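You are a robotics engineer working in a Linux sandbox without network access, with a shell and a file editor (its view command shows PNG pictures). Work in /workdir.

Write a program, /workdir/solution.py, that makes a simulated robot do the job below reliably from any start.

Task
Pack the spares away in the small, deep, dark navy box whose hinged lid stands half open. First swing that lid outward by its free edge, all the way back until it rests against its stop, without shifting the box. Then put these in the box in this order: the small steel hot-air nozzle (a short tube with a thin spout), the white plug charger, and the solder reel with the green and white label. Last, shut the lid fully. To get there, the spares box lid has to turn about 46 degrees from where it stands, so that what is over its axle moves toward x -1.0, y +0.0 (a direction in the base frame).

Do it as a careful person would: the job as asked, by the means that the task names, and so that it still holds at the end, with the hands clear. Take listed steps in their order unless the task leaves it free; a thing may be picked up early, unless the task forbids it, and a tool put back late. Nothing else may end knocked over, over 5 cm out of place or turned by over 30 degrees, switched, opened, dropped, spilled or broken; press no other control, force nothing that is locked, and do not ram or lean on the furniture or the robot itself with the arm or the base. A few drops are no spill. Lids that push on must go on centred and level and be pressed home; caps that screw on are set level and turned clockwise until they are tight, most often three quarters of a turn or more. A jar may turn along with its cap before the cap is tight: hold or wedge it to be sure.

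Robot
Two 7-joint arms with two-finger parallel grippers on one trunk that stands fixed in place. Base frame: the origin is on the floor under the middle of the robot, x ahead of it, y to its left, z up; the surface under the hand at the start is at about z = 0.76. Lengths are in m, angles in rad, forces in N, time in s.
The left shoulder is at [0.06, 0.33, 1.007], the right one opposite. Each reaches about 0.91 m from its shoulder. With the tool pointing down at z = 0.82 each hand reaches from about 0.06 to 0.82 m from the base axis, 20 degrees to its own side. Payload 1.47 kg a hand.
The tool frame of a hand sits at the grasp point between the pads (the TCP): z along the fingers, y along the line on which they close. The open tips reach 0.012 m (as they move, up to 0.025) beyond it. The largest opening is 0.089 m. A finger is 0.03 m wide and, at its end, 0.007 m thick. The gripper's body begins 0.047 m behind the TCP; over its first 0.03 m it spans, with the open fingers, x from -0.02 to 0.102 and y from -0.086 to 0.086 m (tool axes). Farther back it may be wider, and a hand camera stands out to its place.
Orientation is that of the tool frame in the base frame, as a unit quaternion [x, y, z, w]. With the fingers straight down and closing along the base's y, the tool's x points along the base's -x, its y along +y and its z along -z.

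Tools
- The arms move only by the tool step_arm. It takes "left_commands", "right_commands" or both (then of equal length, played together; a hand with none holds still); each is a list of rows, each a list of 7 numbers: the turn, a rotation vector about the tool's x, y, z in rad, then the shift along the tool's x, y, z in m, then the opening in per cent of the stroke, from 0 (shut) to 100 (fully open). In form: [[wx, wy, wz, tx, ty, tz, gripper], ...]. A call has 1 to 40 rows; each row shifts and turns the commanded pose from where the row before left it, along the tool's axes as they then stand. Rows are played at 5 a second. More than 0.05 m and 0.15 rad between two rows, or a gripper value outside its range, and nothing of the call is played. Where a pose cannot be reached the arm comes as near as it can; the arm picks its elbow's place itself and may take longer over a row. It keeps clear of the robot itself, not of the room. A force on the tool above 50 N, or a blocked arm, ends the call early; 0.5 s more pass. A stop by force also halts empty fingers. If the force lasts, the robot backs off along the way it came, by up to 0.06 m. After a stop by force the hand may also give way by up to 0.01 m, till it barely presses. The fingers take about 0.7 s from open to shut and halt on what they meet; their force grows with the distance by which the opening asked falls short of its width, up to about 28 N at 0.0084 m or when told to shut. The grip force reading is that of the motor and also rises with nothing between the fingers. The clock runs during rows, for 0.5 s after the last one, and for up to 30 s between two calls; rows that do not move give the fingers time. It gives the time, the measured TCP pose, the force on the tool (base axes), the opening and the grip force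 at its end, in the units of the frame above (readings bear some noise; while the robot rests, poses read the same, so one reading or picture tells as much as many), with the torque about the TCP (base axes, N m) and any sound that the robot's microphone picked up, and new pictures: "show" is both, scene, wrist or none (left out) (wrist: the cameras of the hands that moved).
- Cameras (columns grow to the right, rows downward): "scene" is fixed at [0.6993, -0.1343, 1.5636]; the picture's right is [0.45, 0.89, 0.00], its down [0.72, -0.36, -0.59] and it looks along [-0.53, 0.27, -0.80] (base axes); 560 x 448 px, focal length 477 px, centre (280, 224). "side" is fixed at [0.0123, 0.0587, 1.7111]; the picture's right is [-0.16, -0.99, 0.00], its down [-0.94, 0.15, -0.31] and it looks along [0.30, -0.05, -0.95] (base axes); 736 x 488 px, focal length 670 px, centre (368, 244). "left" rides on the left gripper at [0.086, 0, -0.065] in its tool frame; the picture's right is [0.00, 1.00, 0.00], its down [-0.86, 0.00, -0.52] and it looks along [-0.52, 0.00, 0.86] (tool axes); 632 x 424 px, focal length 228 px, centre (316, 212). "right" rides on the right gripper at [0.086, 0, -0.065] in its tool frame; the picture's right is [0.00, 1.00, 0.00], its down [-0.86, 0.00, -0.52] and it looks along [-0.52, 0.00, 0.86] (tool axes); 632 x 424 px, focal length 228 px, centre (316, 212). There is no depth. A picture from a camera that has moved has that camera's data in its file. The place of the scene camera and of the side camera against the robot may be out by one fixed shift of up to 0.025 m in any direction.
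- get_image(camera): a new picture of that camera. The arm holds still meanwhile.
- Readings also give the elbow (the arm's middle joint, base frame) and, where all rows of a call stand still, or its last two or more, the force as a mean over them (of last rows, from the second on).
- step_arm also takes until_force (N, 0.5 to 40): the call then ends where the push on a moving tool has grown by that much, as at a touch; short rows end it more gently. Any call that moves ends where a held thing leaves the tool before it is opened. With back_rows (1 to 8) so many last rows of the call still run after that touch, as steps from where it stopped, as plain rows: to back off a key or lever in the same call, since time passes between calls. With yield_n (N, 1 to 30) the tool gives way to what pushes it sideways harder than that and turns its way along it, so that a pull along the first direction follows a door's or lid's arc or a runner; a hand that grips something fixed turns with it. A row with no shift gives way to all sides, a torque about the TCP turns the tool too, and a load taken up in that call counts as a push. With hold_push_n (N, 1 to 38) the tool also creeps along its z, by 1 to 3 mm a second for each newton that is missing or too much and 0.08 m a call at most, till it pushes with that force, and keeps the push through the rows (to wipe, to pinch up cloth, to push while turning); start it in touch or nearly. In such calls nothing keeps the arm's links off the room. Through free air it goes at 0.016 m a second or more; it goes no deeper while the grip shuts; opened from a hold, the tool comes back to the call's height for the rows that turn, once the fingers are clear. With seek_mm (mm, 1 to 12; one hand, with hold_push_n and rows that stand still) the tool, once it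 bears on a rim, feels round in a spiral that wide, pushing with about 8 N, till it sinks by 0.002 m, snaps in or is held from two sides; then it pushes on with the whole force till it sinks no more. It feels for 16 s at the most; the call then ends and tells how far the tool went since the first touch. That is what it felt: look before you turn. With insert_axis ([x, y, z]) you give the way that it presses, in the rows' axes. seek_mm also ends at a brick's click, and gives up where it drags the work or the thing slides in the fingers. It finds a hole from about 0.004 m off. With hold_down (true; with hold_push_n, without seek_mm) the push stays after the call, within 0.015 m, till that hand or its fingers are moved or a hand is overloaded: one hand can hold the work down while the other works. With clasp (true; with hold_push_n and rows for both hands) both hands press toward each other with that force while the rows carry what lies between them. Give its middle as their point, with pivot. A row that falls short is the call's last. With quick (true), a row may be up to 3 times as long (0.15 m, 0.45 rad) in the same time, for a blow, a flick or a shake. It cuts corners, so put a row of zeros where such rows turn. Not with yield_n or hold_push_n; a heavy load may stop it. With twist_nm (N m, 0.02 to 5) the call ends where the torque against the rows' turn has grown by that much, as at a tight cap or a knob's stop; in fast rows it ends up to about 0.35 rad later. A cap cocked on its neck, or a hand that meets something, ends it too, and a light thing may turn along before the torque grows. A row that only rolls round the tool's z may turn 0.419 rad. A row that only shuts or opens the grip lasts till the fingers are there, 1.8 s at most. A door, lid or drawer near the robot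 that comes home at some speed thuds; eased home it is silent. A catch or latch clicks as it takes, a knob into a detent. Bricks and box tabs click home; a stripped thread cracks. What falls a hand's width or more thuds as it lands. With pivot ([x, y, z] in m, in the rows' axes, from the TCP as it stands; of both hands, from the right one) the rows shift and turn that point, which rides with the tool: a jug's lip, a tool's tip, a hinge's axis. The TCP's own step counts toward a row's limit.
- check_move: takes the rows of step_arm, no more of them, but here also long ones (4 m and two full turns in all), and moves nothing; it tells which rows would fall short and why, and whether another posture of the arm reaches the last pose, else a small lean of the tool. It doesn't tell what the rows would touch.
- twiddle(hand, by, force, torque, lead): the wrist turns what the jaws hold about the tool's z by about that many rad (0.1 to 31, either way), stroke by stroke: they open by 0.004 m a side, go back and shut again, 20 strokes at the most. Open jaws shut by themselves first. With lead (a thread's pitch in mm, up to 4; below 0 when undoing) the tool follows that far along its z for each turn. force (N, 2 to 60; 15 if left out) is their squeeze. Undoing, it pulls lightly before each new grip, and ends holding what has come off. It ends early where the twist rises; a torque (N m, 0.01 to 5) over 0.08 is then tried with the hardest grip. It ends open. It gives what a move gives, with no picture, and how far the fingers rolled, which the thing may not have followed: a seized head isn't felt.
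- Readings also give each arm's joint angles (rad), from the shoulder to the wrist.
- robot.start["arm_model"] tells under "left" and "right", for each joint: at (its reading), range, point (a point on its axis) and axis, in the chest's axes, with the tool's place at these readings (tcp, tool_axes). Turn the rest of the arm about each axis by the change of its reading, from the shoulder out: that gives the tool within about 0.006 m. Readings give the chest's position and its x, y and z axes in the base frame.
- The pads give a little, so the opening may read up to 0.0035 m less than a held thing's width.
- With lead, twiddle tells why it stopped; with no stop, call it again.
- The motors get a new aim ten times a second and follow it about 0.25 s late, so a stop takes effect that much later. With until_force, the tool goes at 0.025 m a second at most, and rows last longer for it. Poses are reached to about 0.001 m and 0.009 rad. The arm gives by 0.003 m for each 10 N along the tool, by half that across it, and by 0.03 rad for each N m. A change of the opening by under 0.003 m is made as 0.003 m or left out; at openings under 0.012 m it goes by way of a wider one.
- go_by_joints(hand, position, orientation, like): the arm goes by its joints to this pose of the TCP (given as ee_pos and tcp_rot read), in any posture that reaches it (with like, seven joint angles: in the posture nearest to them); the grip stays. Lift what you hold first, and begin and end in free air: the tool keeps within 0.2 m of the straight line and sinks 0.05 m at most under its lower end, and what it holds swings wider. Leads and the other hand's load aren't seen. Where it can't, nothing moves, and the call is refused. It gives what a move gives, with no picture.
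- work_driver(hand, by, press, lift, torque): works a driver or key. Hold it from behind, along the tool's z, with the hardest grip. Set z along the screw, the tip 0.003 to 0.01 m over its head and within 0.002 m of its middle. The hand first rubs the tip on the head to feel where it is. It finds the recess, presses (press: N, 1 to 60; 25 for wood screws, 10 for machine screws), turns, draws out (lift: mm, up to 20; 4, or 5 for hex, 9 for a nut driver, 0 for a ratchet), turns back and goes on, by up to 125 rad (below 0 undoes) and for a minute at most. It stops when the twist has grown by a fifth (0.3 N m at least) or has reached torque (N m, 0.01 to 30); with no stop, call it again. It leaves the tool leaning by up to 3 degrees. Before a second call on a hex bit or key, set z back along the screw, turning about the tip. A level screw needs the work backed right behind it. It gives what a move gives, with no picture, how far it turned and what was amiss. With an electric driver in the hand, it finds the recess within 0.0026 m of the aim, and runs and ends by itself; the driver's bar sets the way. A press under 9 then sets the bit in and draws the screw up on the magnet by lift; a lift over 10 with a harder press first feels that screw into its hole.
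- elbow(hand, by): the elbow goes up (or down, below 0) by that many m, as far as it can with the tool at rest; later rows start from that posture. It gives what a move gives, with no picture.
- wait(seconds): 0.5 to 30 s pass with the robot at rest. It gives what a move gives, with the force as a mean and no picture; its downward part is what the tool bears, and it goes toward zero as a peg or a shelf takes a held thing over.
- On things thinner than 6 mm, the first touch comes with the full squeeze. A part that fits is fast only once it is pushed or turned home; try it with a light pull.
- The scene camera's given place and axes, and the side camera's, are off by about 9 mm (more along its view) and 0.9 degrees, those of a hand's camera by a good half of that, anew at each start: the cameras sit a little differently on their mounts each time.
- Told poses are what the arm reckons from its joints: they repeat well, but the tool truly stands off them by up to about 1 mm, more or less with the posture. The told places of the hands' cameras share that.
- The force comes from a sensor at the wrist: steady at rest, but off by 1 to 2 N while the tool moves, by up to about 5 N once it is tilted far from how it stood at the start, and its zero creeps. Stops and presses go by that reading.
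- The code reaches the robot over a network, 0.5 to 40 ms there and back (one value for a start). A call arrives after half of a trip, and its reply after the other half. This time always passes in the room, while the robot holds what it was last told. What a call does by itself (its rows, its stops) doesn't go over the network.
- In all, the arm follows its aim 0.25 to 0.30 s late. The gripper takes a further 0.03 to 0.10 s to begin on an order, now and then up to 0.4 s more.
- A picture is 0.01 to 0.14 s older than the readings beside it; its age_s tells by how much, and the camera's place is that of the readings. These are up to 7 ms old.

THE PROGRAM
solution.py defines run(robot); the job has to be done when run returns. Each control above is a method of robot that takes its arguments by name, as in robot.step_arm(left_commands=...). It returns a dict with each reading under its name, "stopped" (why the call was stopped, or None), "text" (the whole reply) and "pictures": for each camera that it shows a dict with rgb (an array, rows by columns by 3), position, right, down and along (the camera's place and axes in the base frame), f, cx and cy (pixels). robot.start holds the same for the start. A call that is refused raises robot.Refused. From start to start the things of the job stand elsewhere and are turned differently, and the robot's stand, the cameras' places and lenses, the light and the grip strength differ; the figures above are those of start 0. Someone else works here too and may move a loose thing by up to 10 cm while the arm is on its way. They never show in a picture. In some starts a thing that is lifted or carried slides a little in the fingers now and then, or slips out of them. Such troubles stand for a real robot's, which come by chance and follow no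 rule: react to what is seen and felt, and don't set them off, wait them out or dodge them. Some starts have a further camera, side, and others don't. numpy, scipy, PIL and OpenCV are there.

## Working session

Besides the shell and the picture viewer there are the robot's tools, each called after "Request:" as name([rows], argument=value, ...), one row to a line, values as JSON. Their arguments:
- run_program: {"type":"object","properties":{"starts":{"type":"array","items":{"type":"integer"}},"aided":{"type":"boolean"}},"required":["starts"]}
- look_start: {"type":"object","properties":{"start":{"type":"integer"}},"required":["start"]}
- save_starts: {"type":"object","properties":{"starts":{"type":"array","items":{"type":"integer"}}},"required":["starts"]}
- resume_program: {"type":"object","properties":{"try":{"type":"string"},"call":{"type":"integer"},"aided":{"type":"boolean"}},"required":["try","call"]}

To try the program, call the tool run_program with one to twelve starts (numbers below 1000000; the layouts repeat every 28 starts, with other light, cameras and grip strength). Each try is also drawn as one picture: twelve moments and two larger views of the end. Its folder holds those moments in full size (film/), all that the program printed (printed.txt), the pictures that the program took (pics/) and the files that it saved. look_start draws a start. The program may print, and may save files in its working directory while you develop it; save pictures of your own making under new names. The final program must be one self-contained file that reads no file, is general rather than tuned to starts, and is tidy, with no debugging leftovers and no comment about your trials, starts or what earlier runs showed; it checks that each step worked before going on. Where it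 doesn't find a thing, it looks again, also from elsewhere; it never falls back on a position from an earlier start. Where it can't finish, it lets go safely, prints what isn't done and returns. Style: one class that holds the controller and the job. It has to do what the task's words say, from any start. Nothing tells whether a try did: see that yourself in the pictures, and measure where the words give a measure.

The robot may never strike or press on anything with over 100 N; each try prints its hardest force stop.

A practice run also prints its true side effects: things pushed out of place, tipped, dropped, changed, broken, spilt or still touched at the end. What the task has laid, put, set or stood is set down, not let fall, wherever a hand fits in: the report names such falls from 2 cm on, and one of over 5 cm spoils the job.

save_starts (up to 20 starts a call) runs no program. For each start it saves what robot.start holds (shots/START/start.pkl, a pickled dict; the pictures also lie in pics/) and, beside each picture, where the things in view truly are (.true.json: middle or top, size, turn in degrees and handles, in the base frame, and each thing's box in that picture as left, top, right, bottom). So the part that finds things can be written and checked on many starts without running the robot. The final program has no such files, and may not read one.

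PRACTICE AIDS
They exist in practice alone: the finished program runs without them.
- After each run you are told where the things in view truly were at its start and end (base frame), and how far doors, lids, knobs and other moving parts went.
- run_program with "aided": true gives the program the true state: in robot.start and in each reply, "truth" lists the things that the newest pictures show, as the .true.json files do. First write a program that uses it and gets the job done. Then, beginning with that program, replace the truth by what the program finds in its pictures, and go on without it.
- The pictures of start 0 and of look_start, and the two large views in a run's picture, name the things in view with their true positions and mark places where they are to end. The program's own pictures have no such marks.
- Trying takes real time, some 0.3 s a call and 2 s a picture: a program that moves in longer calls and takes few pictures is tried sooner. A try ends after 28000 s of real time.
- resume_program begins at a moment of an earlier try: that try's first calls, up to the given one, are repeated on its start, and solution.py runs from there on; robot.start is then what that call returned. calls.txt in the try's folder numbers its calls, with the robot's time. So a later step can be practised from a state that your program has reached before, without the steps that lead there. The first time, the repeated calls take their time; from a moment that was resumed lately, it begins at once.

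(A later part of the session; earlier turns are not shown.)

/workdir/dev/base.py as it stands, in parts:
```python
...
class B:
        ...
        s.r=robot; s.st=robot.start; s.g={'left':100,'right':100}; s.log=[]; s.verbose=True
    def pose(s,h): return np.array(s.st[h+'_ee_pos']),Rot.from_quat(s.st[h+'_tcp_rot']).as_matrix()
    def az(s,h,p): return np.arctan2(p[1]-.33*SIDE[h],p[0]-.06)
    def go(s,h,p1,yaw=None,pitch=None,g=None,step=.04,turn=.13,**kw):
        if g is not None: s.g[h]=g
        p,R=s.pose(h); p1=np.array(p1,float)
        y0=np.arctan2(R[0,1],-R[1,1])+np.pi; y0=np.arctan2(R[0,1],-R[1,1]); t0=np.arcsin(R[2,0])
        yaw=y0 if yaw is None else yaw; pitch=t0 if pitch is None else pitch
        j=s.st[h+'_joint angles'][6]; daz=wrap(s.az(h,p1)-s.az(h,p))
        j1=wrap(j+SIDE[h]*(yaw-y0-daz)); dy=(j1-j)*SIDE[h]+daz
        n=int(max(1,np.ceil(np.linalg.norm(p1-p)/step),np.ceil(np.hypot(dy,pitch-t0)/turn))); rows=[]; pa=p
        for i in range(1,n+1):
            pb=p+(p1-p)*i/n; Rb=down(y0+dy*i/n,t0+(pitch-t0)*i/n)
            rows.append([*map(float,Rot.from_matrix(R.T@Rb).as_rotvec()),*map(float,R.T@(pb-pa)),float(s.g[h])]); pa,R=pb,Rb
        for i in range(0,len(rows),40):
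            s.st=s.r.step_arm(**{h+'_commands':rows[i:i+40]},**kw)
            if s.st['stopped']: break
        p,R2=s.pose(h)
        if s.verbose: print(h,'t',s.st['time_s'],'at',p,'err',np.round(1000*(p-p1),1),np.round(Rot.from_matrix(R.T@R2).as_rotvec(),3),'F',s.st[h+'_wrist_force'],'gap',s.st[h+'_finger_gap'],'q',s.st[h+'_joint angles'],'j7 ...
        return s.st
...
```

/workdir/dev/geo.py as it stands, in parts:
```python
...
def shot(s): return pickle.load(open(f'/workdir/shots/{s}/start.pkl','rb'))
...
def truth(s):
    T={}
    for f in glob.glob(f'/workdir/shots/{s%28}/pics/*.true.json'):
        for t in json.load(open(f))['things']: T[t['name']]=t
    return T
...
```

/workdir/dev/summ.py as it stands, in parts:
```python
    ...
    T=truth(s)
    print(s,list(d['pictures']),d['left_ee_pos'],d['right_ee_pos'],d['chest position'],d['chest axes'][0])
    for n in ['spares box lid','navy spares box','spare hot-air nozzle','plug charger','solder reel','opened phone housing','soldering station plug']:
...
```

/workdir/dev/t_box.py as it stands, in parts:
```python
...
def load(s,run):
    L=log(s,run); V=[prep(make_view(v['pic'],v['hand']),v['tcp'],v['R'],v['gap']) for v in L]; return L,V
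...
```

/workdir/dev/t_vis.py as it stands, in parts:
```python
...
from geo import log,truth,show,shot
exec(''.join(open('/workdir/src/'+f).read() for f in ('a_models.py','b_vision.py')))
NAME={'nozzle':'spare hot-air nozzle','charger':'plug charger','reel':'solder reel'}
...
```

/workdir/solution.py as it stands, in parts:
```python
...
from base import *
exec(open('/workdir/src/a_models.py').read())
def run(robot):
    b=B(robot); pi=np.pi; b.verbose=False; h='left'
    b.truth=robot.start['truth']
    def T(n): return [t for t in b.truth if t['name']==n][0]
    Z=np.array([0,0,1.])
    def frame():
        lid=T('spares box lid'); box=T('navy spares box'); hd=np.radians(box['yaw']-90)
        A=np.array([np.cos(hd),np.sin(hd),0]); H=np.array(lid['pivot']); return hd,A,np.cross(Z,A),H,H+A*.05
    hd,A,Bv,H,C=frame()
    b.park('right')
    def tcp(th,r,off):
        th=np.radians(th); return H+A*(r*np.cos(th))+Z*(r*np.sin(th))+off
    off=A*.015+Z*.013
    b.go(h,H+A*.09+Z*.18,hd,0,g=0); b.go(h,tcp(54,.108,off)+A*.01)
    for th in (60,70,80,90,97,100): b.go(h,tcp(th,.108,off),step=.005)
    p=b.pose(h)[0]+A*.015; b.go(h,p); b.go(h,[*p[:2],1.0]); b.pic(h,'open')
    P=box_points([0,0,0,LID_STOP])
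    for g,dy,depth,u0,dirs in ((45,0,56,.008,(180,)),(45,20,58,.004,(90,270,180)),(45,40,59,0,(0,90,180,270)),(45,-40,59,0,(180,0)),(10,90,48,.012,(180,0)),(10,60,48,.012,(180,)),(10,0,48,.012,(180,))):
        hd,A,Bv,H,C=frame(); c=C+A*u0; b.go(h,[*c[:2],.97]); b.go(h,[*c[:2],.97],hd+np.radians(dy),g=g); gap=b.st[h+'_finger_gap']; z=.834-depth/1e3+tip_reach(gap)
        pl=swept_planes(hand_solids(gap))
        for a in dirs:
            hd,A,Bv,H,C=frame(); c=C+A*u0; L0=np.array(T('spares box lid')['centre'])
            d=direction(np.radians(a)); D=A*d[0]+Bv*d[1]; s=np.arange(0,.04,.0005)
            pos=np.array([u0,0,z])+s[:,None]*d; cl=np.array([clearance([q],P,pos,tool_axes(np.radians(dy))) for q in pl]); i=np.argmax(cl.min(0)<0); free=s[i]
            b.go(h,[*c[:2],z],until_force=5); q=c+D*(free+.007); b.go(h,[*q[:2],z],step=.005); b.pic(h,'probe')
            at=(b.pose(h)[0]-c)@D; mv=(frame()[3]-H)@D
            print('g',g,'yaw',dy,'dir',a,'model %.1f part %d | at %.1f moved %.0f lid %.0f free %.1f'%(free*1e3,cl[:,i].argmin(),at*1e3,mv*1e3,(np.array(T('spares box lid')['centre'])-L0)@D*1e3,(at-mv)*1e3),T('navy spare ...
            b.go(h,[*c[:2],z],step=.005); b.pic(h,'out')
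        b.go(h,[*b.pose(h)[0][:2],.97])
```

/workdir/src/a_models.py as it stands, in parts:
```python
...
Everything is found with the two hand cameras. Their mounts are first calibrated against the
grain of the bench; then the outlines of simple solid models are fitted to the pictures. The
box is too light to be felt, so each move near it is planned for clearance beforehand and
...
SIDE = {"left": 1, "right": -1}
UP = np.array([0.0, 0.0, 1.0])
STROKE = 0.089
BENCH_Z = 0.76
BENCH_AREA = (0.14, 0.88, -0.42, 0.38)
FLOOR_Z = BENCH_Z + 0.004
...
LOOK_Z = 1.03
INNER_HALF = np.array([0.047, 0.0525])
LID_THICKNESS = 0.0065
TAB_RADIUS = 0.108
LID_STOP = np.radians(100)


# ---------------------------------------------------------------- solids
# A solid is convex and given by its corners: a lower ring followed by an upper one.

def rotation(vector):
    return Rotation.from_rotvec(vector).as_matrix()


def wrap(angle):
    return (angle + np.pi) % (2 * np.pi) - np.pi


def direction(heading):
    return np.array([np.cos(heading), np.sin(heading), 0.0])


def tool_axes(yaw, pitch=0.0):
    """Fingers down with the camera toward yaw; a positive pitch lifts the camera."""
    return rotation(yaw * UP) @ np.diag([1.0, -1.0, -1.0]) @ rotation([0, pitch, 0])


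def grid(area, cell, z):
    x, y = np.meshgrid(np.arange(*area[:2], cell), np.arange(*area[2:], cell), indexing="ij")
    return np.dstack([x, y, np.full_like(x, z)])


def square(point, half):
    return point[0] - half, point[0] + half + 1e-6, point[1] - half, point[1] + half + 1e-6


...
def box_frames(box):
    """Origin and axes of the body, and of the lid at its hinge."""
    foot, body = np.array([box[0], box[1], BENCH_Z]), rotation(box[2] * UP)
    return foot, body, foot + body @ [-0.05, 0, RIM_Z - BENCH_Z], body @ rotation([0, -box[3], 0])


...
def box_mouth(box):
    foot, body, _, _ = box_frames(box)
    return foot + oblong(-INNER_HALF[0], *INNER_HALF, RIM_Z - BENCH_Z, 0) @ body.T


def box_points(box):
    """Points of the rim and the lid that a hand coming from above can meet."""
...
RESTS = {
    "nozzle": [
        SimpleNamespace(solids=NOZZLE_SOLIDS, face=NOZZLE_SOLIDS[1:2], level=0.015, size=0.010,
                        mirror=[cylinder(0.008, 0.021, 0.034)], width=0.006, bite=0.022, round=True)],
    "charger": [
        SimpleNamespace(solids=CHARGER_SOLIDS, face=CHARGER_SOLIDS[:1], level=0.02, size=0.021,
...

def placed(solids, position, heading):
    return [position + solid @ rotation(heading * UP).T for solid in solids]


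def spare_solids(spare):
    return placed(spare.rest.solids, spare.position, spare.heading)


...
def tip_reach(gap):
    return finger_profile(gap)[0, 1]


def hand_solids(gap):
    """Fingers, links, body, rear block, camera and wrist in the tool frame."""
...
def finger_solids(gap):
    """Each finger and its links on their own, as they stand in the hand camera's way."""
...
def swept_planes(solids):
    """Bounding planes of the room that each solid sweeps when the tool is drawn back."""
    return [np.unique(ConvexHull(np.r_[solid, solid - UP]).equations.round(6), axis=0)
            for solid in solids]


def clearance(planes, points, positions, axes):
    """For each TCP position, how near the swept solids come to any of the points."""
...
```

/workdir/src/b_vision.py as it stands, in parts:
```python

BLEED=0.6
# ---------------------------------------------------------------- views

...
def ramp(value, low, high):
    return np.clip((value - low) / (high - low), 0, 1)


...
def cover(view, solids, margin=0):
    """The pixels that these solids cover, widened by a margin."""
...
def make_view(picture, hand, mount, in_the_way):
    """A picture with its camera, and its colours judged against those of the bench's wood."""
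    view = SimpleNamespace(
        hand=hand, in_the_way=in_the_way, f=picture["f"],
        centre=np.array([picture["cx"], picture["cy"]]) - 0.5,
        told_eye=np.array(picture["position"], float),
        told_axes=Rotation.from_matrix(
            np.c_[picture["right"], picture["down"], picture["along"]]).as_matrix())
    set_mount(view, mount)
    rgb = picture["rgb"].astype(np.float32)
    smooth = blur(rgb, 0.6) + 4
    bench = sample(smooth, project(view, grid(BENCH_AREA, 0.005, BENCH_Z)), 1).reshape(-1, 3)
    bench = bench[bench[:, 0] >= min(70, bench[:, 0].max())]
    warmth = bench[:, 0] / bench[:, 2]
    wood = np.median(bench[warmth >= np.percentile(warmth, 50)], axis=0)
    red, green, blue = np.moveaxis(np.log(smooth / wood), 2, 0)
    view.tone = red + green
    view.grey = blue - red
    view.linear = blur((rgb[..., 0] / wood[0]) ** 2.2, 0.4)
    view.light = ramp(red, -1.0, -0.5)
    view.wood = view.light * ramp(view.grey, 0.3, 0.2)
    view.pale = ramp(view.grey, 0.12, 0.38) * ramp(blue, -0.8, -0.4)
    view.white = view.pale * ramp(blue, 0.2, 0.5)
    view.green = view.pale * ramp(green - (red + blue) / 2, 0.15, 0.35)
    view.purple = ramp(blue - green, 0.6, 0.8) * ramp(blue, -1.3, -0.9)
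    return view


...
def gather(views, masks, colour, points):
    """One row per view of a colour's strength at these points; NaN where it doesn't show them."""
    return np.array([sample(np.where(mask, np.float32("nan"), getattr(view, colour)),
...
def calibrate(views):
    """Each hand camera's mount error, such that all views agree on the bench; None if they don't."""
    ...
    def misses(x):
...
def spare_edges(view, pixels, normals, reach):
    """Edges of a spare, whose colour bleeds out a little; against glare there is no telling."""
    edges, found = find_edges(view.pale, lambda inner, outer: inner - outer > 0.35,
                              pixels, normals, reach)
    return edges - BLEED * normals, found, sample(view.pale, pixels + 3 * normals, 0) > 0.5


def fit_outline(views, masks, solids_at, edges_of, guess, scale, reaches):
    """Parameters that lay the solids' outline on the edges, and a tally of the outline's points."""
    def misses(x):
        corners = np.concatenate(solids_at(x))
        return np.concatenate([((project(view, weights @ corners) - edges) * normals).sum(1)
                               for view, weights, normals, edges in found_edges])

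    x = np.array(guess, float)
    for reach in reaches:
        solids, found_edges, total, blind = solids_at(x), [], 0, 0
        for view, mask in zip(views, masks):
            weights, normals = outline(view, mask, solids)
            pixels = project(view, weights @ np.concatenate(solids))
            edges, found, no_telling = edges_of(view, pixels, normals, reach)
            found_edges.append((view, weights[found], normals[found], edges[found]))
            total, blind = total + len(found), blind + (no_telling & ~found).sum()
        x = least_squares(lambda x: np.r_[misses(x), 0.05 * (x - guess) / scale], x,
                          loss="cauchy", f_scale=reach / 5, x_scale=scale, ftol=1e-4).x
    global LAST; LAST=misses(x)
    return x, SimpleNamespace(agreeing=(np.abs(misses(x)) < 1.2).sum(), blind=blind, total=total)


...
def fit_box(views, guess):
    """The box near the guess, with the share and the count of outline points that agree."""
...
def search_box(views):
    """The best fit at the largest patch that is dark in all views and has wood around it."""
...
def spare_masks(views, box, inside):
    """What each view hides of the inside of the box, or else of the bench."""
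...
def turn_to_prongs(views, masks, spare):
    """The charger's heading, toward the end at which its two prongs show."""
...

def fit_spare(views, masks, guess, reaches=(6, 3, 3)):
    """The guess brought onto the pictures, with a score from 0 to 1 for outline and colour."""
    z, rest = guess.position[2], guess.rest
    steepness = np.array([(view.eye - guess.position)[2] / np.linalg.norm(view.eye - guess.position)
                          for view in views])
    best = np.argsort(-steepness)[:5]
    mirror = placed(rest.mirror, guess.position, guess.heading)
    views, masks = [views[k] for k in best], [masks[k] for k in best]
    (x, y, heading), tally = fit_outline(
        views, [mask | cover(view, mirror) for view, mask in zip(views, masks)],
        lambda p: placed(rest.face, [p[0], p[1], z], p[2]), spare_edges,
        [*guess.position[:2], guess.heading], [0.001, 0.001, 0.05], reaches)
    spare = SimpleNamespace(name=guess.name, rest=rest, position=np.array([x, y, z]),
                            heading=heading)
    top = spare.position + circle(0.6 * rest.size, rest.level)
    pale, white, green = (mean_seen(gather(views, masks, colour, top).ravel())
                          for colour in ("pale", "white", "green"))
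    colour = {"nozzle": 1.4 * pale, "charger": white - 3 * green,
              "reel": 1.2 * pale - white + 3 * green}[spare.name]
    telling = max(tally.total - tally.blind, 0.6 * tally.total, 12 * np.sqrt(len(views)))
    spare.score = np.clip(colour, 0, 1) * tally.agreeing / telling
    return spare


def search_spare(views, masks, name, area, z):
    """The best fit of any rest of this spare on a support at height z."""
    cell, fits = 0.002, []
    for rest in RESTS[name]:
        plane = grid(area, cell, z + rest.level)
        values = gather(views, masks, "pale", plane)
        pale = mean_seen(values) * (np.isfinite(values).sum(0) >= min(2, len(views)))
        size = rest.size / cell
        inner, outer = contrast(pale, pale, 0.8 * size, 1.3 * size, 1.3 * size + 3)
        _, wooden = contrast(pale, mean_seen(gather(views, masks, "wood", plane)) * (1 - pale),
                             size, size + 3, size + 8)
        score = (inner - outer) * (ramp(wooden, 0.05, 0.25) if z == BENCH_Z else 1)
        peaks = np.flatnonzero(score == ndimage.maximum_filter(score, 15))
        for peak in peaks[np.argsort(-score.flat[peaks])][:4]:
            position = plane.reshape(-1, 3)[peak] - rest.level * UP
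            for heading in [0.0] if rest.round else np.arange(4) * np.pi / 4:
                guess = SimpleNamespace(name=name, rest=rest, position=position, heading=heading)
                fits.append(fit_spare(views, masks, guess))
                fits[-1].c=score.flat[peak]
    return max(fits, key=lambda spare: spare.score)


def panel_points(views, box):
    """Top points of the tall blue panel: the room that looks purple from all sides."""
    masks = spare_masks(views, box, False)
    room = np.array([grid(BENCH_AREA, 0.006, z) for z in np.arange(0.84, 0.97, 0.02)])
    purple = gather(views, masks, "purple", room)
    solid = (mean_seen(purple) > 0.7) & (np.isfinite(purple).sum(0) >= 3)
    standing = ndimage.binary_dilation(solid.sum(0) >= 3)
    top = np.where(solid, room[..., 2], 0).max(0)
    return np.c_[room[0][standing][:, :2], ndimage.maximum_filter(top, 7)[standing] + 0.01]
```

```bash
cd /workdir/src; python - <<'E'
s=open('b_vision.py').read()
s=s.replace("view.pale = ramp(view.grey, 0.12, 0.38) * ramp(blue, -0.8, -0.4)","view.pale = ramp(view.grey, 0.12, 0.38) * ramp(view.grey, 0.95, 0.75) * ramp(blue, -0.8, -0.4)")
s=s.replace("BLEED=0.6\n","").replace("edges - BLEED * normals","edges - 0.6 * normals").replace("    global LAST; LAST=misses(x)\n","").replace("                fits[-1].c=score.flat[peak]\n","")
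s=s.replace("def fit_spare(views, masks, guess, reaches=(6, 3, 3)):","def fit_spare(views, masks, guess):").replace("[0.001, 0.001, 0.05], reaches)","[0.001, 0.001, 0.05], (7, 3, 3))")
s=s.replace('''def panel_points(''','''def search_in_box(views, box, name):
    """Where this spare shows in the box, if it does. Of the nozzle only the spout's rim glints."""
    colour, z, least_area = {"nozzle": ("pale", 0.034, 8e-6), "charger": ("pale", 0.024, 6e-4),
                             "reel": ("green", 0.044, 1e-4)}[name]
    plane = grid(square(box, 0.07), 0.001, FLOOR_Z + z)
    values = gather(views, spare_masks(views, box, True), colour, plane)
    shows = ((values > 0.4).sum(0) >= 2) & ~(values < 0.2).any(0)
    return plane[shows].mean(0) if shows.sum() * 1e-6 > least_area else None


def panel_points(''')
open('b_vision.py','w').write(s)
E
cat > c_job.py <<'E'

# ---------------------------------------------------------------- the arms
# A pose is (x, y, z, yaw, pitch) of the TCP.

def pose_at(point, z, yaw, pitch=0.0):
    return np.array([point[0], point[1], z, yaw, pitch])


def waypoints(start, goal, step, turn=0.13):
    change = goal - start
    count = max(np.linalg.norm(change[:3]) / step, np.linalg.norm(change[3:]) / turn)
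    return np.linspace(start, goal, int(count) + 2)[1:]


def arm_model(start, hand):
    model = start["arm_model"][hand]
    chest, axes = np.array(start["chest position"]), np.array(start["chest axes"])
    return SimpleNamespace(
        at=np.array(model["at"]), limits=np.array(model["range"]),
        points=chest + model["point"] @ axes, axes=model["axis"] @ axes,
        tcp=chest + model["tcp"] @ axes, tool=(model["tool_axes"] @ axes).T)


def solve_joints(arm, joints, pose):
    """The nearest joint angles for a pose, as the arm itself picks them; None if out of reach."""
    target = tool_axes(*pose[3:])
    for _ in range(12):
        turned, shift, points, axes = np.eye(3), np.zeros(3), [], []
        for point, axis, own in zip(arm.points, arm.axes,
                                    rotation(arm.axes * (joints - arm.at)[:, None])):
            points.append(turned @ point + shift)
            axes.append(turned @ axis)
            turned, shift = turned @ own, shift + turned @ (point - own @ point)
        tcp = turned @ arm.tcp + shift
        error = np.r_[pose[:3] - tcp,
                      Rotation.from_matrix(target @ (turned @ arm.tool).T).as_rotvec()]
        if np.abs(error).max() < 0.001:
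            return joints
        jacobian = np.c_[np.cross(axes, tcp - np.array(points)), axes].T
        joints = joints + jacobian.T @ np.linalg.solve(jacobian @ jacobian.T + 1e-4 * np.eye(6), error)
    return None


def route(arm, joints, start, goal):
    """The way round to a goal that keeps the joints off their limits.

    Gives the joints' least margin, the goal with its yaw unwound, and the joints there.
    """
    short, ways = wrap(goal[3] - start[3]), []
    for turn in (short, short - np.copysign(2 * np.pi, short)):
        end, now, margin = pose_at(goal, goal[2], start[3] + turn, goal[4]), joints, np.pi
        for pose in waypoints(start, end, 0.05, 0.3):
            solved = solve_joints(arm, now, pose)
            if solved is None:
                margin = -np.pi
                break
            now = solved
            margin = min(margin, (now - arm.limits[:, 0]).min(), (arm.limits[:, 1] - now).min())
        ways.append((margin, end, now))
        if margin > 0.03:
            break
    return max(ways, key=lambda way: way[0])


# ---------------------------------------------------------------- the job

class SparesPacker:
    """Opens the box, packs the spares and shuts it. A RuntimeError is a setback to try again."""

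    def __init__(self, robot):
        self.robot = robot
        self.state = robot.start
        self.arms = {hand: arm_model(robot.start, hand) for hand in SIDE}
        self.opening = dict.fromkeys(SIDE, STROKE)
        self.hand = "left"
        self.parked = set()
        self.surveys = 0
        self.mounts = None
        self.box = None
        self.panel = np.zeros((0, 3))
        self.spares = {}
        self.packed = {}
        self.held = None

    def run(self):
        steps = [("find the box", self.survey), ("open the lid", self.open_lid),
                 *((f"pack the {name}", lambda name=name: self.pack(name)) for name in RESTS),
                 ("shut the lid", self.shut_lid)]
        while steps and self.attempt(*steps[0], ATTEMPTS):
            print("Done:", steps.pop(0)[0])
        self.attempt("let go", self.put_back, 2)
        self.attempt("clear the hands", lambda: self.park(self.hand), 2)
        if steps:
            print("NOT DONE:", ", ".join(name for name, _ in steps))

    def attempt(self, name, step, tries):
        for count in range(tries):
            try:
                if count:
                    self.back_off()
                step()
                return True
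            except (RuntimeError, self.robot.Refused) as setback:
                print(f"Setback ({name}): {setback}")
        return False

    # ------------------------------------------------------------ moving

    def tool(self, hand):
        return (np.array(self.state[hand + "_ee_pos"]),
                Rotation.from_quat(self.state[hand + "_tcp_rot"]).as_matrix())

    def pose(self, hand=None):
        position, axes = self.tool(hand or self.hand)
        return np.r_[position, np.arctan2(axes[0, 1], -axes[1, 1]), np.arcsin(axes[2, 0])]

    def joints(self, hand):
        return np.array(self.state[hand + "_joint angles"])

    def gap(self):
        return self.state[self.hand + "_finger_gap"]

    def play(self, poses, **options):
        """Take the working hand through these poses; gives the reason if it was stopped."""
        position, axes = self.tool(self.hand)
        rows = []
        for pose in poses:
            turned = tool_axes(*pose[3:])
            row = np.r_[Rotation.from_matrix(axes.T @ turned).as_rotvec(),
                        axes.T @ (pose[:3] - position), 100 * self.opening[self.hand] / STROKE]
            rows.append(row.tolist())
            position, axes = pose[:3], turned
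        self.parked.discard(self.hand)
        for first in range(0, len(rows), 40):
            self.state = self.robot.step_arm(**{self.hand + "_commands": rows[first:first + 40]},
                                             **options)
            if self.state["stopped"]:
                break
        self.check_grip()
        return self.state["stopped"]

    def path_to(self, goal, step):
        start = self.pose()
        return waypoints(start, route(self.arms[self.hand], self.joints(self.hand), start, goal)[1],
                         step)

    def move(self, goal, step=0.04, **options):
        stopped = self.play(self.path_to(goal, step), **options)
        if stopped or np.linalg.norm(self.pose()[:3] - goal[:3]) > 0.012:
            raise RuntimeError(f"the {self.hand} hand did not get there: {stopped}")

    def at_height(self, z):
        return np.r_[self.pose()[:2], z, self.pose()[3:]]

    def rise(self, z=LOOK_Z):
        if self.pose()[2] < z - 0.005:
            self.move(self.at_height(z), 0.025)

    def feel_down(self, z, force):
        """Go straight down toward z; tells whether something stopped the hand first."""
        return bool(self.play(self.path_to(self.at_height(z), 0.003), until_force=force))

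    def set_jaws(self, opening):
        self.opening[self.hand] = opening
        self.state = self.robot.step_arm(
            **{self.hand + "_commands": [[0, 0, 0, 0, 0, 0, 100 * opening / STROKE]]})

    def check_grip(self):
        """Notice a spare that has left the fingers, and where that was."""
        held = self.held
        if held and held.hand == self.hand and (
                self.gap() < 0.6 * held.spare.rest.width or "left" in str(self.state["stopped"]).split(")")[-1]):
            self.held = None
            held.spare.position[:2] = self.pose()[:2]
            held.spare.fresh = False
            raise RuntimeError(f"the {held.spare.name} slipped out of the fingers")

    def back_off(self):
        self.rise()

    def park(self, hand):
        self.hand = hand
        if hand not in self.parked:
            self.rise()
            self.move(np.array([0.34, 0.48 * SIDE[hand], 1.12, 0, 0]))
            self.parked.add(hand)

    def use(self, hand):
        """Make this the working hand, with the other one out of its way."""
        self.park("left" if hand == "right" else "right")
        self.hand = hand
        self.rise()

    # ------------------------------------------------------------ planning

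    def hands_for(self, point):
        if self.held:
            return [self.held.hand]
        return sorted(SIDE, key=lambda hand: -SIDE[hand] * point[1] - 0.1 * (hand == self.hand))

    def joint_margin(self, hand, poses):
        """How near a joint would come to its limit on the way through these poses."""
        start, joints, least = self.pose(hand), self.joints(hand), np.pi
        for goal in poses:
            margin, start, joints = route(self.arms[hand], joints, start, goal)
            least = min(least, margin if margin < 0.03 else
                        np.minimum(joints - self.arms[hand].limits[:, 0],
                                   self.arms[hand].limits[:, 1] - joints).min())
            if least < 0:
                break
        return least

    def choose(self, plans, purpose):
        """The first of these plans (hand, poses, ...) that the arm can follow with ease."""
        tried = []
        for plan in itertools.islice(plans, 60):
            tried.append((self.joint_margin(*plan[:2]), plan))
            if tried[-1][0] > 0.25:
                break
        margin, plan = max(tried, key=lambda pair: pair[0], default=(0, None))
        if margin < 0.05:
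            raise RuntimeError(f"no hand has room to {purpose}")
        return plan

    def obstacles(self, near, but=None):
        others = [spare for name, spare in self.spares.items() if name != but]
        points = np.concatenate([box_points(self.box), self.panel, *map(spare_points, others)])
        return points[np.linalg.norm(points[:, :2] - near[:2], axis=1) < 0.14]

    def grasps(self, spare):
        """Ways to grip a spare as (room, yaw, opening), the roomiest first."""
        rest, options = spare.rest, []
        points = self.obstacles(spare.position, spare.name)
        position = spare.position + (rest.bite + tip_reach(rest.width)) * UP
        for play, penalty in ((0.024, 0), (0.012, 0.004)):
            planes = swept_planes(hand_solids(rest.width + play))
            for turn in np.arange(0, 2 * np.pi, np.pi / 12 if rest.round else np.pi):
                room = clearance(planes, points, position, tool_axes(spare.heading + turn))[0]
                if room > 0.001:
                    options.append((min(room, 0.015) - penalty, turn, rest.width + play))
        return sorted(options, key=lambda option: -option[0])

    def held_solids(self, spare, turn):
        """The spare's solids in the tool frame, gripped with the hand turned so against it."""
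        height = spare.rest.bite + tip_reach(spare.rest.width)
        return [(solid - height * UP) @ tool_axes(turn) for solid in spare.rest.solids]

    def slots(self, spare, turn):
        """Poses at which the spare would stand in the box as (room, pose), the best first.

        The nozzle goes to a front corner, the charger to the middle and the reel on the charger.
        """
        foot, body, _, _ = box_frames(self.box)
        support, wishes, pull, enough = FLOOR_Z, [foot], 0.02, 0.008
        if spare.name == "nozzle":
            wishes, pull, enough = box_mouth(self.box)[[2, 5]], 0.2, 0.004
        elif spare.name == "reel":
            support, wishes, pull = FLOOR_Z + 0.024, [self.packed["charger"]], 0.5
        z = support + spare.rest.bite + tip_reach(spare.rest.width)
        planes = swept_planes(hand_solids(spare.rest.width + RELEASE) + self.held_solids(spare, turn))
        points = self.obstacles(foot, spare.name)
        points = points[points[:, 2] > support + 0.002]
        options = []
        for yaw in self.box[2] + np.radians(np.arange(-110, 111, 10)):
            best = np.zeros(2)
            for half, cell in ((0.03, 0.006), (0.0045, 0.0015)):
                local = grid(square(best, half), cell, z - BENCH_Z).reshape(-1, 3)
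                spots = foot + local @ body.T
                room = clearance(planes, points, spots, tool_axes(yaw))
                astray = np.linalg.norm(spots[:, None, :2] - np.array(wishes)[:, :2], axis=2).min(1)
                merit = np.minimum(room, enough) - pull * astray
                best = local[merit.argmax()]
            if room[merit.argmax()] > -0.001:
                options.append((merit.max(), room[merit.argmax()], pose_at(spots[merit.argmax()], z, yaw)))
        return [option[1:] for option in sorted(options, key=lambda option: -option[0])]

    def plan_pick(self, spare):
        """A hand and a grip with room both where the spare lies and in the box."""
        grasps = self.grasps(spare)
        turns = [0.0] if spare.rest.round else {turn for _, turn, _ in grasps}
        slots = {turn: self.slots(spare, turn)[:4] for turn in turns}
        plans = []
        for rank, hand in enumerate(self.hands_for((spare.position[:2] + self.box[:2]) / 2)):
            for room, turn, opening in grasps:
                yaw = spare.heading + turn
                for order, (slot_room, slot) in enumerate(slots[0.0 if spare.rest.round else turn]):
                    poses = [pose_at(spare.position, z, yaw) for z in (LOOK_Z, BENCH_Z + 0.04)]
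                    poses += [pose_at(slot, 0.9, slot[3]), slot]
                    merit = (0.5 * room + slot_room - 0.001 * rank - 0.0003 * order
                             - 0.0005 * abs(wrap(slot[3] - yaw)))
                    plans.append((merit, (hand, poses, turn, opening)))
        plans.sort(key=lambda pair: -pair[0])
        return self.choose((plan for _, plan in plans), f"take the {spare.name}")

    # ------------------------------------------------------------ looking

    def look(self):
        picture = self.robot.get_image(camera=self.hand)["pictures"][self.hand]
        position, axes = self.tool(self.hand)
        solids = finger_solids(self.gap())
        if self.held and self.held.hand == self.hand:
            solids += self.held.solids
        mount = self.mounts[self.hand] if self.mounts else np.zeros(6)
        return make_view(picture, self.hand, mount, [position + solid @ axes.T for solid in solids])

    def survey(self):
        """Look over the whole bench with both hands, each time from somewhat other places."""
        shift = np.array([0.03, 0.02, 0, 0.4, 0]) * (0, 1, -1)[self.surveys % 3]
        self.surveys += 1
        views = []
        for hand in SIDE:
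            self.use(hand)
            for pose in SURVEY_POSES + shift:
                self.move(pose * [1, SIDE[hand], 1, SIDE[hand], 1])
                views.append(self.look())
        self.mounts = self.mounts or calibrate(views)
        if not self.mounts:
            raise RuntimeError("the cameras do not agree on the bench")
        if not self.locate_box(views):
            raise RuntimeError("the box is not to be seen")
        self.panel = panel_points(views, self.box)
        self.locate_spares(views, BENCH_AREA, 0.3)

    def observe(self, point):
        """Look down on a place from three sides and note what stands there now."""
        hand, poses = self.choose(
            ((hand, [pose_at(point, LOOK_Z, self.pose(hand)[3] + first + way * k * 2.0) for k in range(3)])
             for hand in self.hands_for(point) for first in (0, 0.7, 1.4)
             for way in [-SIDE[hand] * np.copysign(1, self.joints(hand)[6])]), "look")
        self.use(hand)
        views = []
        for pose in poses:
            self.move(pose)
            views.append(self.look())
        if np.linalg.norm(point[:2] - self.box[:2]) < 0.2 and not self.locate_box(views):
            self.survey()
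            raise RuntimeError("the box has been moved")
        self.locate_spares(views, square(point, 0.18), SURE)
        return views

    def locate_box(self, views):
        for find in (lambda: self.box is not None and fit_box(views, self.box),
                     lambda: search_box(views)):
            fit = find()
            if fit and fit[1] > 0.7 and fit[2] > 100:
                self.box = fit[0]
                return True
        return False

    def locate_spares(self, views, area, least_score):
        """Note the spares on the bench, the big ones first, as they may pass for the nozzle."""
        masks = spare_masks(views, self.box, False)
        for name in ("charger", "reel", "nozzle"):
            if name in self.packed or (self.held and self.held.spare.name == name):
                continue
            spare = search_spare(views, masks, name, area, BENCH_Z)
            if spare.score > least_score:
                if name == "charger":
                    spare.heading = turn_to_prongs(views, masks, spare)
                spare.fresh = spare.score > SURE
                self.spares[name] = spare
                masks = [mask | cover(view, spare_solids(spare), 3)
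                         for view, mask in zip(views, masks)]

    def check_box(self, view, tolerance):
        """Make sure, as far as one view tells, that box and lid stand as last seen."""
        box, share, count = fit_box([view], self.box)
        moved = np.linalg.norm(box_mouth(box) - box_mouth(self.box), axis=1).max()
        if count > 30 and (share < 0.6 or moved > tolerance):
            self.observe(self.box)
            raise RuntimeError("the box was not where it had been seen")

    def over_box(self, point):
        foot, body, _, _ = box_frames(self.box)
        return bool((np.abs((point - foot) @ body)[:2] < INNER_HALF).all())

    def find(self, name):
        """Look for a spare where it last was, in the box and all over the bench.

        Gives the spare if it is on the bench, and None if it is in the box.
        """
        last = self.spares.get(name)
        if last and last.fresh:
            return last
        for stage in ("last place", "box", "bench"):
            if stage == "bench":
                self.survey()
            hint = self.spares.get(name)
            if stage != "box" and not hint:
                continue
            point = self.box if stage == "box" or self.over_box(hint.position) else hint.position
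            if hint:
                hint.fresh = False
            views = self.observe(point)
            inside = search_in_box(views, self.box, name) if point is not getattr(hint, "position", None) else None
            if inside is not None:
                self.packed[name] = inside
                return None
            if name in self.spares and self.spares[name].fresh:
                return self.spares[name]
        if last and self.over_box(last.position):
            print(f"The {name} left the hand over the box and is nowhere else: it is in the box")
            self.packed[name] = last.position
            self.spares[name] = last
            return None
        raise RuntimeError(f"the {name} is not to be seen")

    # ------------------------------------------------------------ the lid

    def lid_point(self, angle, radius, thickness=0.0):
        _, _, hinge, lid = box_frames([*self.box[:3], angle])
        return hinge + lid @ [radius, 0, thickness]

    def stroke(self, points):
        """Bring a shut hand down to the first of these TCP points and sweep it along the rest."""
        planes = swept_planes(hand_solids(0.0))
        yaws = [self.box[2], self.box[2] + np.pi]
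        yaws = [yaw for yaw in yaws if clearance(planes, self.panel, points, tool_axes(yaw)).min() > 0]
        hand, poses = self.choose(
            ((hand, [pose_at(points[0], LOOK_Z, yaw), *(np.r_[point, yaw, 0] for point in points)])
             for yaw in yaws for hand in self.hands_for(self.box)), "reach the lid")
        self.use(hand)
        self.opening[hand] = 0.0
        self.move(poses[0])
        self.check_box(self.look(), 0.004)
        self.move(poses[1], 0.015)
        if len(poses) > 2 and self.play(poses[2:]):
            raise RuntimeError("the hand was stopped at the lid")

    def open_lid(self):
        """Push the tab on the lid's free edge back along its arc until the lid is at its stop."""
        for push in range(4):
            if self.box[3] > LID_STOP - np.radians(0.8):
                return
            if self.box[3] < np.radians(40):
                raise RuntimeError("the lid has fallen shut")
            front = direction(self.box[2])
            angles = np.linspace(self.box[3], LID_STOP + np.radians(0.3 + 0.5 * push), 20)
            arc = [self.lid_point(angle, TAB_RADIUS) + 0.015 * front + 0.013 * UP for angle in angles]
            self.stroke([arc[0] + 0.012 * front, arc[0] + 0.005 * front, *arc, arc[-1], arc[-1],
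                         arc[-1] + 0.015 * front])
            self.observe(self.box)
        raise RuntimeError("the lid is not at its stop")

    def shut_lid(self):
        """Swing the lid down from behind, then press its free edge home past the catch."""
        def tip_on_lid(angle):
            return (self.lid_point(angle, 0.093, LID_THICKNESS) - 0.015 * direction(self.box[2])
                    + tip_reach(0.0) * UP)

        if self.box[3] > np.radians(10):
            arc = [tip_on_lid(angle) for angle in np.linspace(self.box[3], np.radians(12), 30)]
            self.stroke([arc[0] - 0.014 * direction(self.box[2]) + 0.004 * UP, *arc])
            self.observe(self.box)
            if self.box[3] > np.radians(10):
                raise RuntimeError("the lid is still up")
        self.stroke([tip_on_lid(0) + 0.02 * UP])
        shut = tip_on_lid(0)[2]
        for force in (10, 20, 30, 40, 40):
            self.feel_down(shut - 0.025, force)
            self.move(self.at_height(shut + 0.01), 0.005)
            if self.feel_down(shut - 0.004, 3) and self.pose()[2] < shut + 0.002:
                self.rise()
                return
            self.move(self.at_height(shut + 0.01), 0.005)
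        raise RuntimeError("the lid does not go home")

    # ------------------------------------------------------------ the spares

    def pack(self, name):
        if self.held:
            self.observe(self.box)
        else:
            spare = self.find(name)
            if not spare:
                return
            if self.box[3] < LID_STOP - np.radians(5):
                self.open_lid()
            self.pick(spare)
        self.put_in_box()
        if self.find(name):
            raise RuntimeError(f"the {name} is not in the box")

    def pick(self, spare):
        spare.fresh = False
        hand, poses, turn, opening = self.plan_pick(spare)
        self.use(hand)
        self.opening[hand] = opening
        grip_z = spare.position[2] + spare.rest.bite + tip_reach(spare.rest.width)
        for z in (LOOK_Z, grip_z + 0.045):
            self.move(pose_at(spare.position, z, spare.heading + turn), 0.03)
            view = self.look()
            if z == LOOK_Z:
                self.check_box(view, 0.01)
            seen = fit_spare([view], spare_masks([view], self.box, False), spare)
            if seen.score < 0.45 or np.linalg.norm(seen.position - spare.position) > 0.008:
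                raise RuntimeError(f"the {spare.name} was not where it had been seen")
            spare.position = seen.position
            if not spare.rest.round:
                spare.heading = seen.heading
        self.move(pose_at(spare.position, grip_z + 0.04, spare.heading + turn))
        self.move(self.at_height(grip_z), 0.005, until_force=6)
        self.set_jaws(0.0)
        if abs(self.gap() - spare.rest.width) > 0.004:
            self.set_jaws(opening)
            raise RuntimeError(f"the fingers did not close on the {spare.name}")
        self.held = SimpleNamespace(hand=hand, spare=spare, turn=turn, origin=self.pose(),
                                    solids=self.held_solids(spare, turn))

    def carry(self, goal):
        """Take the held spare to over a goal, no higher than what is in the way demands."""
        planes = swept_planes(hand_solids(self.gap()) + self.held.solids)
        way = self.path_to(pose_at(goal, self.pose()[2], goal[3]), 0.02)
        for z in np.arange(0.90, LOOK_Z, 0.02):
            if all(clearance(planes, self.obstacles(pose, self.held.spare.name), [*pose[:2], z],
                             tool_axes(pose[3]))[0] > 0.012 for pose in way):
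                break
        self.rise(z)
        self.move(pose_at(goal, self.pose()[2], goal[3]), 0.025)

    def set_down(self, goal, leeway):
        """Lower the held spare until it is borne, and let go of it there."""
        self.move(pose_at(goal, goal[2] + 0.065, goal[3]), 0.02)
        self.move(self.at_height(goal[2] + leeway), 0.005, until_force=6)
        for force in (2.5, 5):
            borne = self.feel_down(goal[2] - 0.004, force)
            if not borne or self.pose()[2] < goal[2] + 0.003:
                break
        if borne:
            self.move(self.at_height(self.pose()[2] + 0.0005))
        spare, self.held = self.held.spare, None
        spare.position = np.r_[self.pose()[:2], goal[2] - spare.rest.bite - tip_reach(spare.rest.width)]
        self.set_jaws(max(self.gap() + RELEASE, 0.012))
        self.move(self.at_height(goal[2] + 0.07), 0.01)
        self.rise()
        return spare

    def put_in_box(self):
        held = self.held
        self.hand = held.hand
        plans = ((held.hand, [pose_at(slot, 0.9, slot[3]), slot])
                 for _, slot in self.slots(held.spare, held.turn))
        slot = self.choose(plans, f"put the {held.spare.name} in the box")[1][1]
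        self.carry(slot)
        self.check_box(self.look(), 0.004)
        self.set_down(slot, 0.022).heading = slot[3] - held.turn

    def put_back(self):
        """Set whatever is still held down where it was taken from."""
        if self.held:
            self.use(self.held.hand)
            self.carry(self.held.origin)
            self.set_down(self.held.origin, 0.03)


def run(robot):
    SparesPacker(robot).run()
E
python - <<'E'
s=open('a_models.py').read()
s=s.replace('''LID_STOP = np.radians(100)
''','''LID_STOP = np.radians(100)

ATTEMPTS = 8
SURE = 0.65
RELEASE = 0.0045
SURVEY_POSES = np.array([[0.31, 0.14, 1.10, 3.1, 0.0], [0.45, -0.08, 1.08, -1.6, 0.15],
                         [0.55, 0.08, 1.08, 0.3, 0.3]])
''')
open('a_models.py','w').write(s)
E
cat > ../dev/hook.py <<'E'
import pickle,time,numpy as np,traceback
class Logger:
    def __init__(s,robot):
        s._r=robot; s.start=robot.start; s.Refused=robot.Refused; s.calls=[]; s.f=open('trace.txt','w')
    def __getattr__(s,n):
        def call(**kw):
            out=getattr(s._r,n)(**kw); s.calls.append((n,kw,out))
            fn=[f.name for f in traceback.extract_stack()[:-1] if f.filename.endswith('solution.py') and f.name not in('run','attempt','<lambda>','play')]
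            if n=='step_arm':
                h=[k for k in kw if k.endswith('_commands')][0].split('_')[0]
                s.f.write('%d t%.1f %s %s n%d %s gap %.4f F%s q%s el%.2f %s%s\n'%(len(s.calls),out['time_s'],'/'.join(fn),h,len(kw[h+'_commands']),out[h+'_ee_pos'],out[h+'_finger_gap'],out[h+'_wrist_force'],np.round(out[h+'_joint angles'],1).tolist(),out[h+'_elbow'][2],(out['stopped'] or '')[:110],[l for l in out['text'].split('\n') if 'heard' in l] or ''))
            else:
                T=[(t['name'][-8:],t['centre'],t.get('now',t.get('yaw')),t.get('tilt')) for t in out.get('truth',[]) if t['name'] in('spares box lid','navy spares box','spare hot-air nozzle','plug charger','solder reel')]
                s.f.write('%d PIC %s %s\n'%(len(s.calls),'/'.join(fn),T))
            s.f.flush(); return out
        return call
def logged(run,robot):
    L=Logger(robot)
    try: run(L)
    finally: pickle.dump((L.start,L.calls),open('calls.pkl','wb'))
class Refused(Exception): pass
class Replay:
    def __init__(s,path):
        s.start,s.calls=pickle.load(open(path,'rb')); s.i=0; s.Refused=Refused
    def __getattr__(s,n):
        def call(**kw):
            m,k,out=s.calls[s.i]; s.i+=1
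            if m!=n: raise KeyboardInterrupt('replay differs at %d'%s.i)
            return out
        return call
E
cat > ../dev/build.sh <<'E'
cd /workdir; cat src/a_models.py src/b_vision.py src/c_job.py > dev/main.py; cp dev/main.py solution.py
if [ "$1" != final ]; then cat >> solution.py <<X

import sys; sys.path.insert(0,'/workdir/dev'); import hook
_run=run
def run(robot): hook.logged(_run,robot)
X
fi
python -c "import ast;ast.parse(open('/workdir/solution.py').read())"
E
sh ../dev/build.sh
cd ../dev; cat > t_plan.py <<'E'
from main import *
from geo import shot,truth
import time
NAME={'nozzle':'spare hot-air nozzle','charger':'plug charger','reel':'solder reel'}
def setup(s):
    T=truth(s); P=SparesPacker(SimpleNamespace(start=shot(s))); b=T['navy spares box']
    P.box=np.array([*b['centre'][:2],np.radians(b['yaw']-90),LID_STOP])
    for n in RESTS:
        t=T[NAME[n]]; h=np.radians(t['yaw']); c=np.array([*t['centre'][:2],.76])-(n=='charger')*.009*direction(h)
        P.spares[n]=SimpleNamespace(name=n,rest=RESTS[n][0],position=c,heading=h)
    return P
if __name__=='__main__':
  for s in range(28):
    P=setup(s); o='%d'%s; t=time.time()
    for n in RESTS:
        sp=P.spares[n]; g=P.grasps(sp)
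        try:
            hand,poses,turn,op=P.plan_pick(sp); sl=poses[-1]; room=[r for r,p in P.slots(sp,turn) if abs(p[3]-sl[3])<1e-6]
            o+=' | %s %d %.0f %s yaw%.0f room %s'%(n[:3],len(g),1e3*[x[0] for x in g if x[1]==turn and x[2]==op][0],hand[0],np.degrees(sl[3]-P.box[2]),np.round(np.array(room)*1e3,1))
            sp.position=np.r_[sl[:2],FLOOR_Z]; sp.heading=sl[3]-turn; P.packed[n]=sp.position
        except RuntimeError as e: o+=' | %s %d FAIL'%(n,len(g)); P.packed[n]=np.r_[P.box[:2],0]
    print(o,'%.0fs'%(time.time()-t))
E
python t_plan.py
```

```text
0 | noz 20 15 r yaw90 room [4.4] | charger 0 FAIL | ree 48 15 r yaw30 room [7.6] 1s
1 | nozzle 0 FAIL | charger 0 FAIL | ree 28 15 l yaw0 room [8.6] 1s
2 | noz 48 15 l yaw0 room [4.] | cha 2 6 l yaw40 room [0.3] | ree 48 15 l yaw-40 room [6.9] 1s
3 | noz 1 -3 l yaw90 room [4.4] | charger 0 FAIL | ree 48 15 r yaw-30 room [7.6] 1s
4 | noz 48 15 l yaw-90 room [4.4] | charger 0 FAIL | ree 48 15 l yaw30 room [7.6] 1s
5 | noz 48 15 l yaw-90 room [4.4] | cha 4 15 l yaw-40 room [2.2] | ree 44 15 r yaw-30 room [7.6] 1s
6 | noz 48 15 l yaw90 room [4.4] | cha 4 15 l yaw40 room [2.2] | ree 8 2 l yaw30 room [7.6] 1s
7 | noz 42 15 l yaw0 room [4.] | cha 4 15 l yaw-40 room [2.8] | ree 48 15 l yaw-40 room [6.9] 1s
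8 | noz 10 9 l yaw90 room [4.4] | cha 4 15 l yaw-30 room [1.2] | ree 48 15 r yaw-30 room [7.4] 1s
9 | noz 44 15 l yaw-90 room [4.4] | cha 4 15 r yaw-40 room [2.2] | reel 0 FAIL 1s
10 | noz 48 15 r yaw-90 room [4.4] | cha 4 15 l yaw-40 room [2.2] | ree 26 15 r yaw-30 room [7.6] 2s
11 | noz 48 15 l yaw-90 room [4.4] | cha 4 2 l yaw40 room [2.2] | ree 48 15 r yaw30 room [7.6] 1s
12 | noz 48 15 l yaw-90 room [4.4] | cha 4 15 l yaw40 room [2.2] | ree 48 15 l yaw30 room [7.6] 1s
13 | noz 48 15 l yaw-90 room [4.4] | cha 4 15 l yaw-40 room [2.2] | ree 48 15 r yaw-30 room [7.6] 1s
14 | noz 48 15 l yaw-90 room [4.4] | cha 4 15 l yaw-40 room [2.2] | reel 0 FAIL 1s
15 | noz 10 3 l yaw-90 room [4.4] | cha 4 15 l yaw-40 room [2.2] | reel 0 FAIL 1s
16 | noz 48 15 l yaw-90 room [4.4] | cha 4 15 l yaw40 room [1.] | ree 48 15 l yaw-40 room [6.9] 1s
17 | noz 48 15 l yaw-90 room [4.4] | cha 4 15 l yaw-30 room [1.1] | ree 10 12 r yaw-30 room [7.4] 1s
18 | nozzle 0 FAIL | cha 4 15 r yaw40 room [4.1] | ree 48 15 r yaw0 room [8.6] 1s
19 | nozzle 0 FAIL | cha 4 15 r yaw40 room [4.1] | ree 48 15 r yaw0 room [8.6] 1s
20 | noz 48 15 l yaw-90 room [4.4] | cha 4 15 r yaw40 room [2.2] | ree 48 15 r yaw30 room [7.6] 1s
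21 | noz 32 15 l yaw-90 room [4.4] | cha 4 15 l yaw-40 room [2.2] | ree 48 15 r yaw-30 room [7.6] 1s
22 | noz 28 15 l yaw0 room [4.] | cha 4 14 l yaw40 room [2.9] | ree 48 15 l yaw40 room [6.9] 1s
23 | noz 48 15 l yaw-90 room [4.4] | cha 4 15 l yaw30 room [1.2] | ree 48 15 l yaw30 room [7.4] 1s
24 | noz 48 15 l yaw-90 room [4.4] | cha 4 15 l yaw-40 room [2.2] | ree 48 15 r yaw-30 room [7.6] 1s
25 | noz 48 15 l yaw-90 room [4.4] | cha 4 15 l yaw-30 room [1.] | ree 48 15 r yaw-30 room [7.4] 1s
26 | noz 48 15 l yaw-90 room [4.4] | cha 4 15 l yaw-40 room [2.2] | ree 48 15 l yaw-30 room [7.6] 1s
27 | noz 48 15 r yaw-90 room [4.4] | charger 0 FAIL | ree 48 15 l yaw-30 room [7.6] 1s
```

```bash
cd /workdir/dev; cat > t_plan2.py <<'E'
from t_plan import *
for s in range(28):
    P=setup(s); foot,body,_,_=box_frames(P.box); o=''
    for n,sp in P.spares.items():
        g=P.grasps(sp); best=g[0][0] if g else -1
        if best<.01:
            P.box[3]=np.radians(53.8); g2=P.grasps(sp); P.box[3]=LID_STOP
            o+=' | %s uv %s hd %.0f room %.0f half-open %.0f'%(n,np.round(((sp.position-foot)@body)[:2]*1e3),np.degrees(wrap(sp.heading-P.box[2])),best*1e3,g2[0][0]*1e3 if g2 else -999)
    if o: print(s,np.round(P.box[:2],2),round(np.degrees(wrap(P.box[2]))),o)
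E
python t_plan2.py
```

```text
0 [0.34 0.06] 3  | charger uv [-125.  -45.] hd 106 room -1000 half-open 3
1 [0.38 0.02] -78  | nozzle uv [-87.  75.] hd 90 room -1000 half-open 12 | charger uv [-113.   13.] hd -63 room -1000 half-open -999
2 [ 0.42 -0.02] -122  | charger uv [-123.  -80.] hd -122 room 6 half-open 15
3 [ 0.46 -0.04] -164  | nozzle uv [-127.   -2.] hd 85 room -3 half-open 15 | charger uv [  -0. -110.] hd -16 room -1000 half-open -999
4 [0.52 0.14] -18  | charger uv [-112.   14.] hd 98 room -1000 half-open -999
6 [ 0.41 -0.08] 8  | reel uv [-102.   83.] hd 134 room 2 half-open 15
8 [ 0.36 -0.  ] -134  | nozzle uv [-123.  -67.] hd 166 room 9 half-open 15
9 [ 0.4  -0.02] 96  | reel uv [-103.  -51.] hd -87 room -1000 half-open 13
11 [ 0.3  -0.07] 23  | charger uv [ 78. 111.] hd 149 room 2 half-open 2
14 [ 0.46 -0.07] 100  | reel uv [-93.  77.] hd 140 room -1000 half-open 14
15 [ 0.4  -0.04] -29  | nozzle uv [-120.   59.] hd 138 room 3 half-open 15 | reel uv [-108.  -32.] hd 122 room -1000 half-open 15
18 [0.38 0.  ] 133  | nozzle uv [-78. -89.] hd 72 room -1000 half-open 15
19 [ 0.36 -0.  ] -111  | nozzle uv [-49.  87.] hd 81 room -1000 half-open 3
22 [ 0.51 -0.  ] -122  | charger uv [-105. -136.] hd -42 room 6 half-open 6
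26 [ 0.44 -0.06] 67  | charger uv [103.  93.] hd -178 room 6 half-open 6
27 [ 0.48 -0.12] -107  | charger uv [-80. -86.] hd -69 room -1000 half-open -999
```

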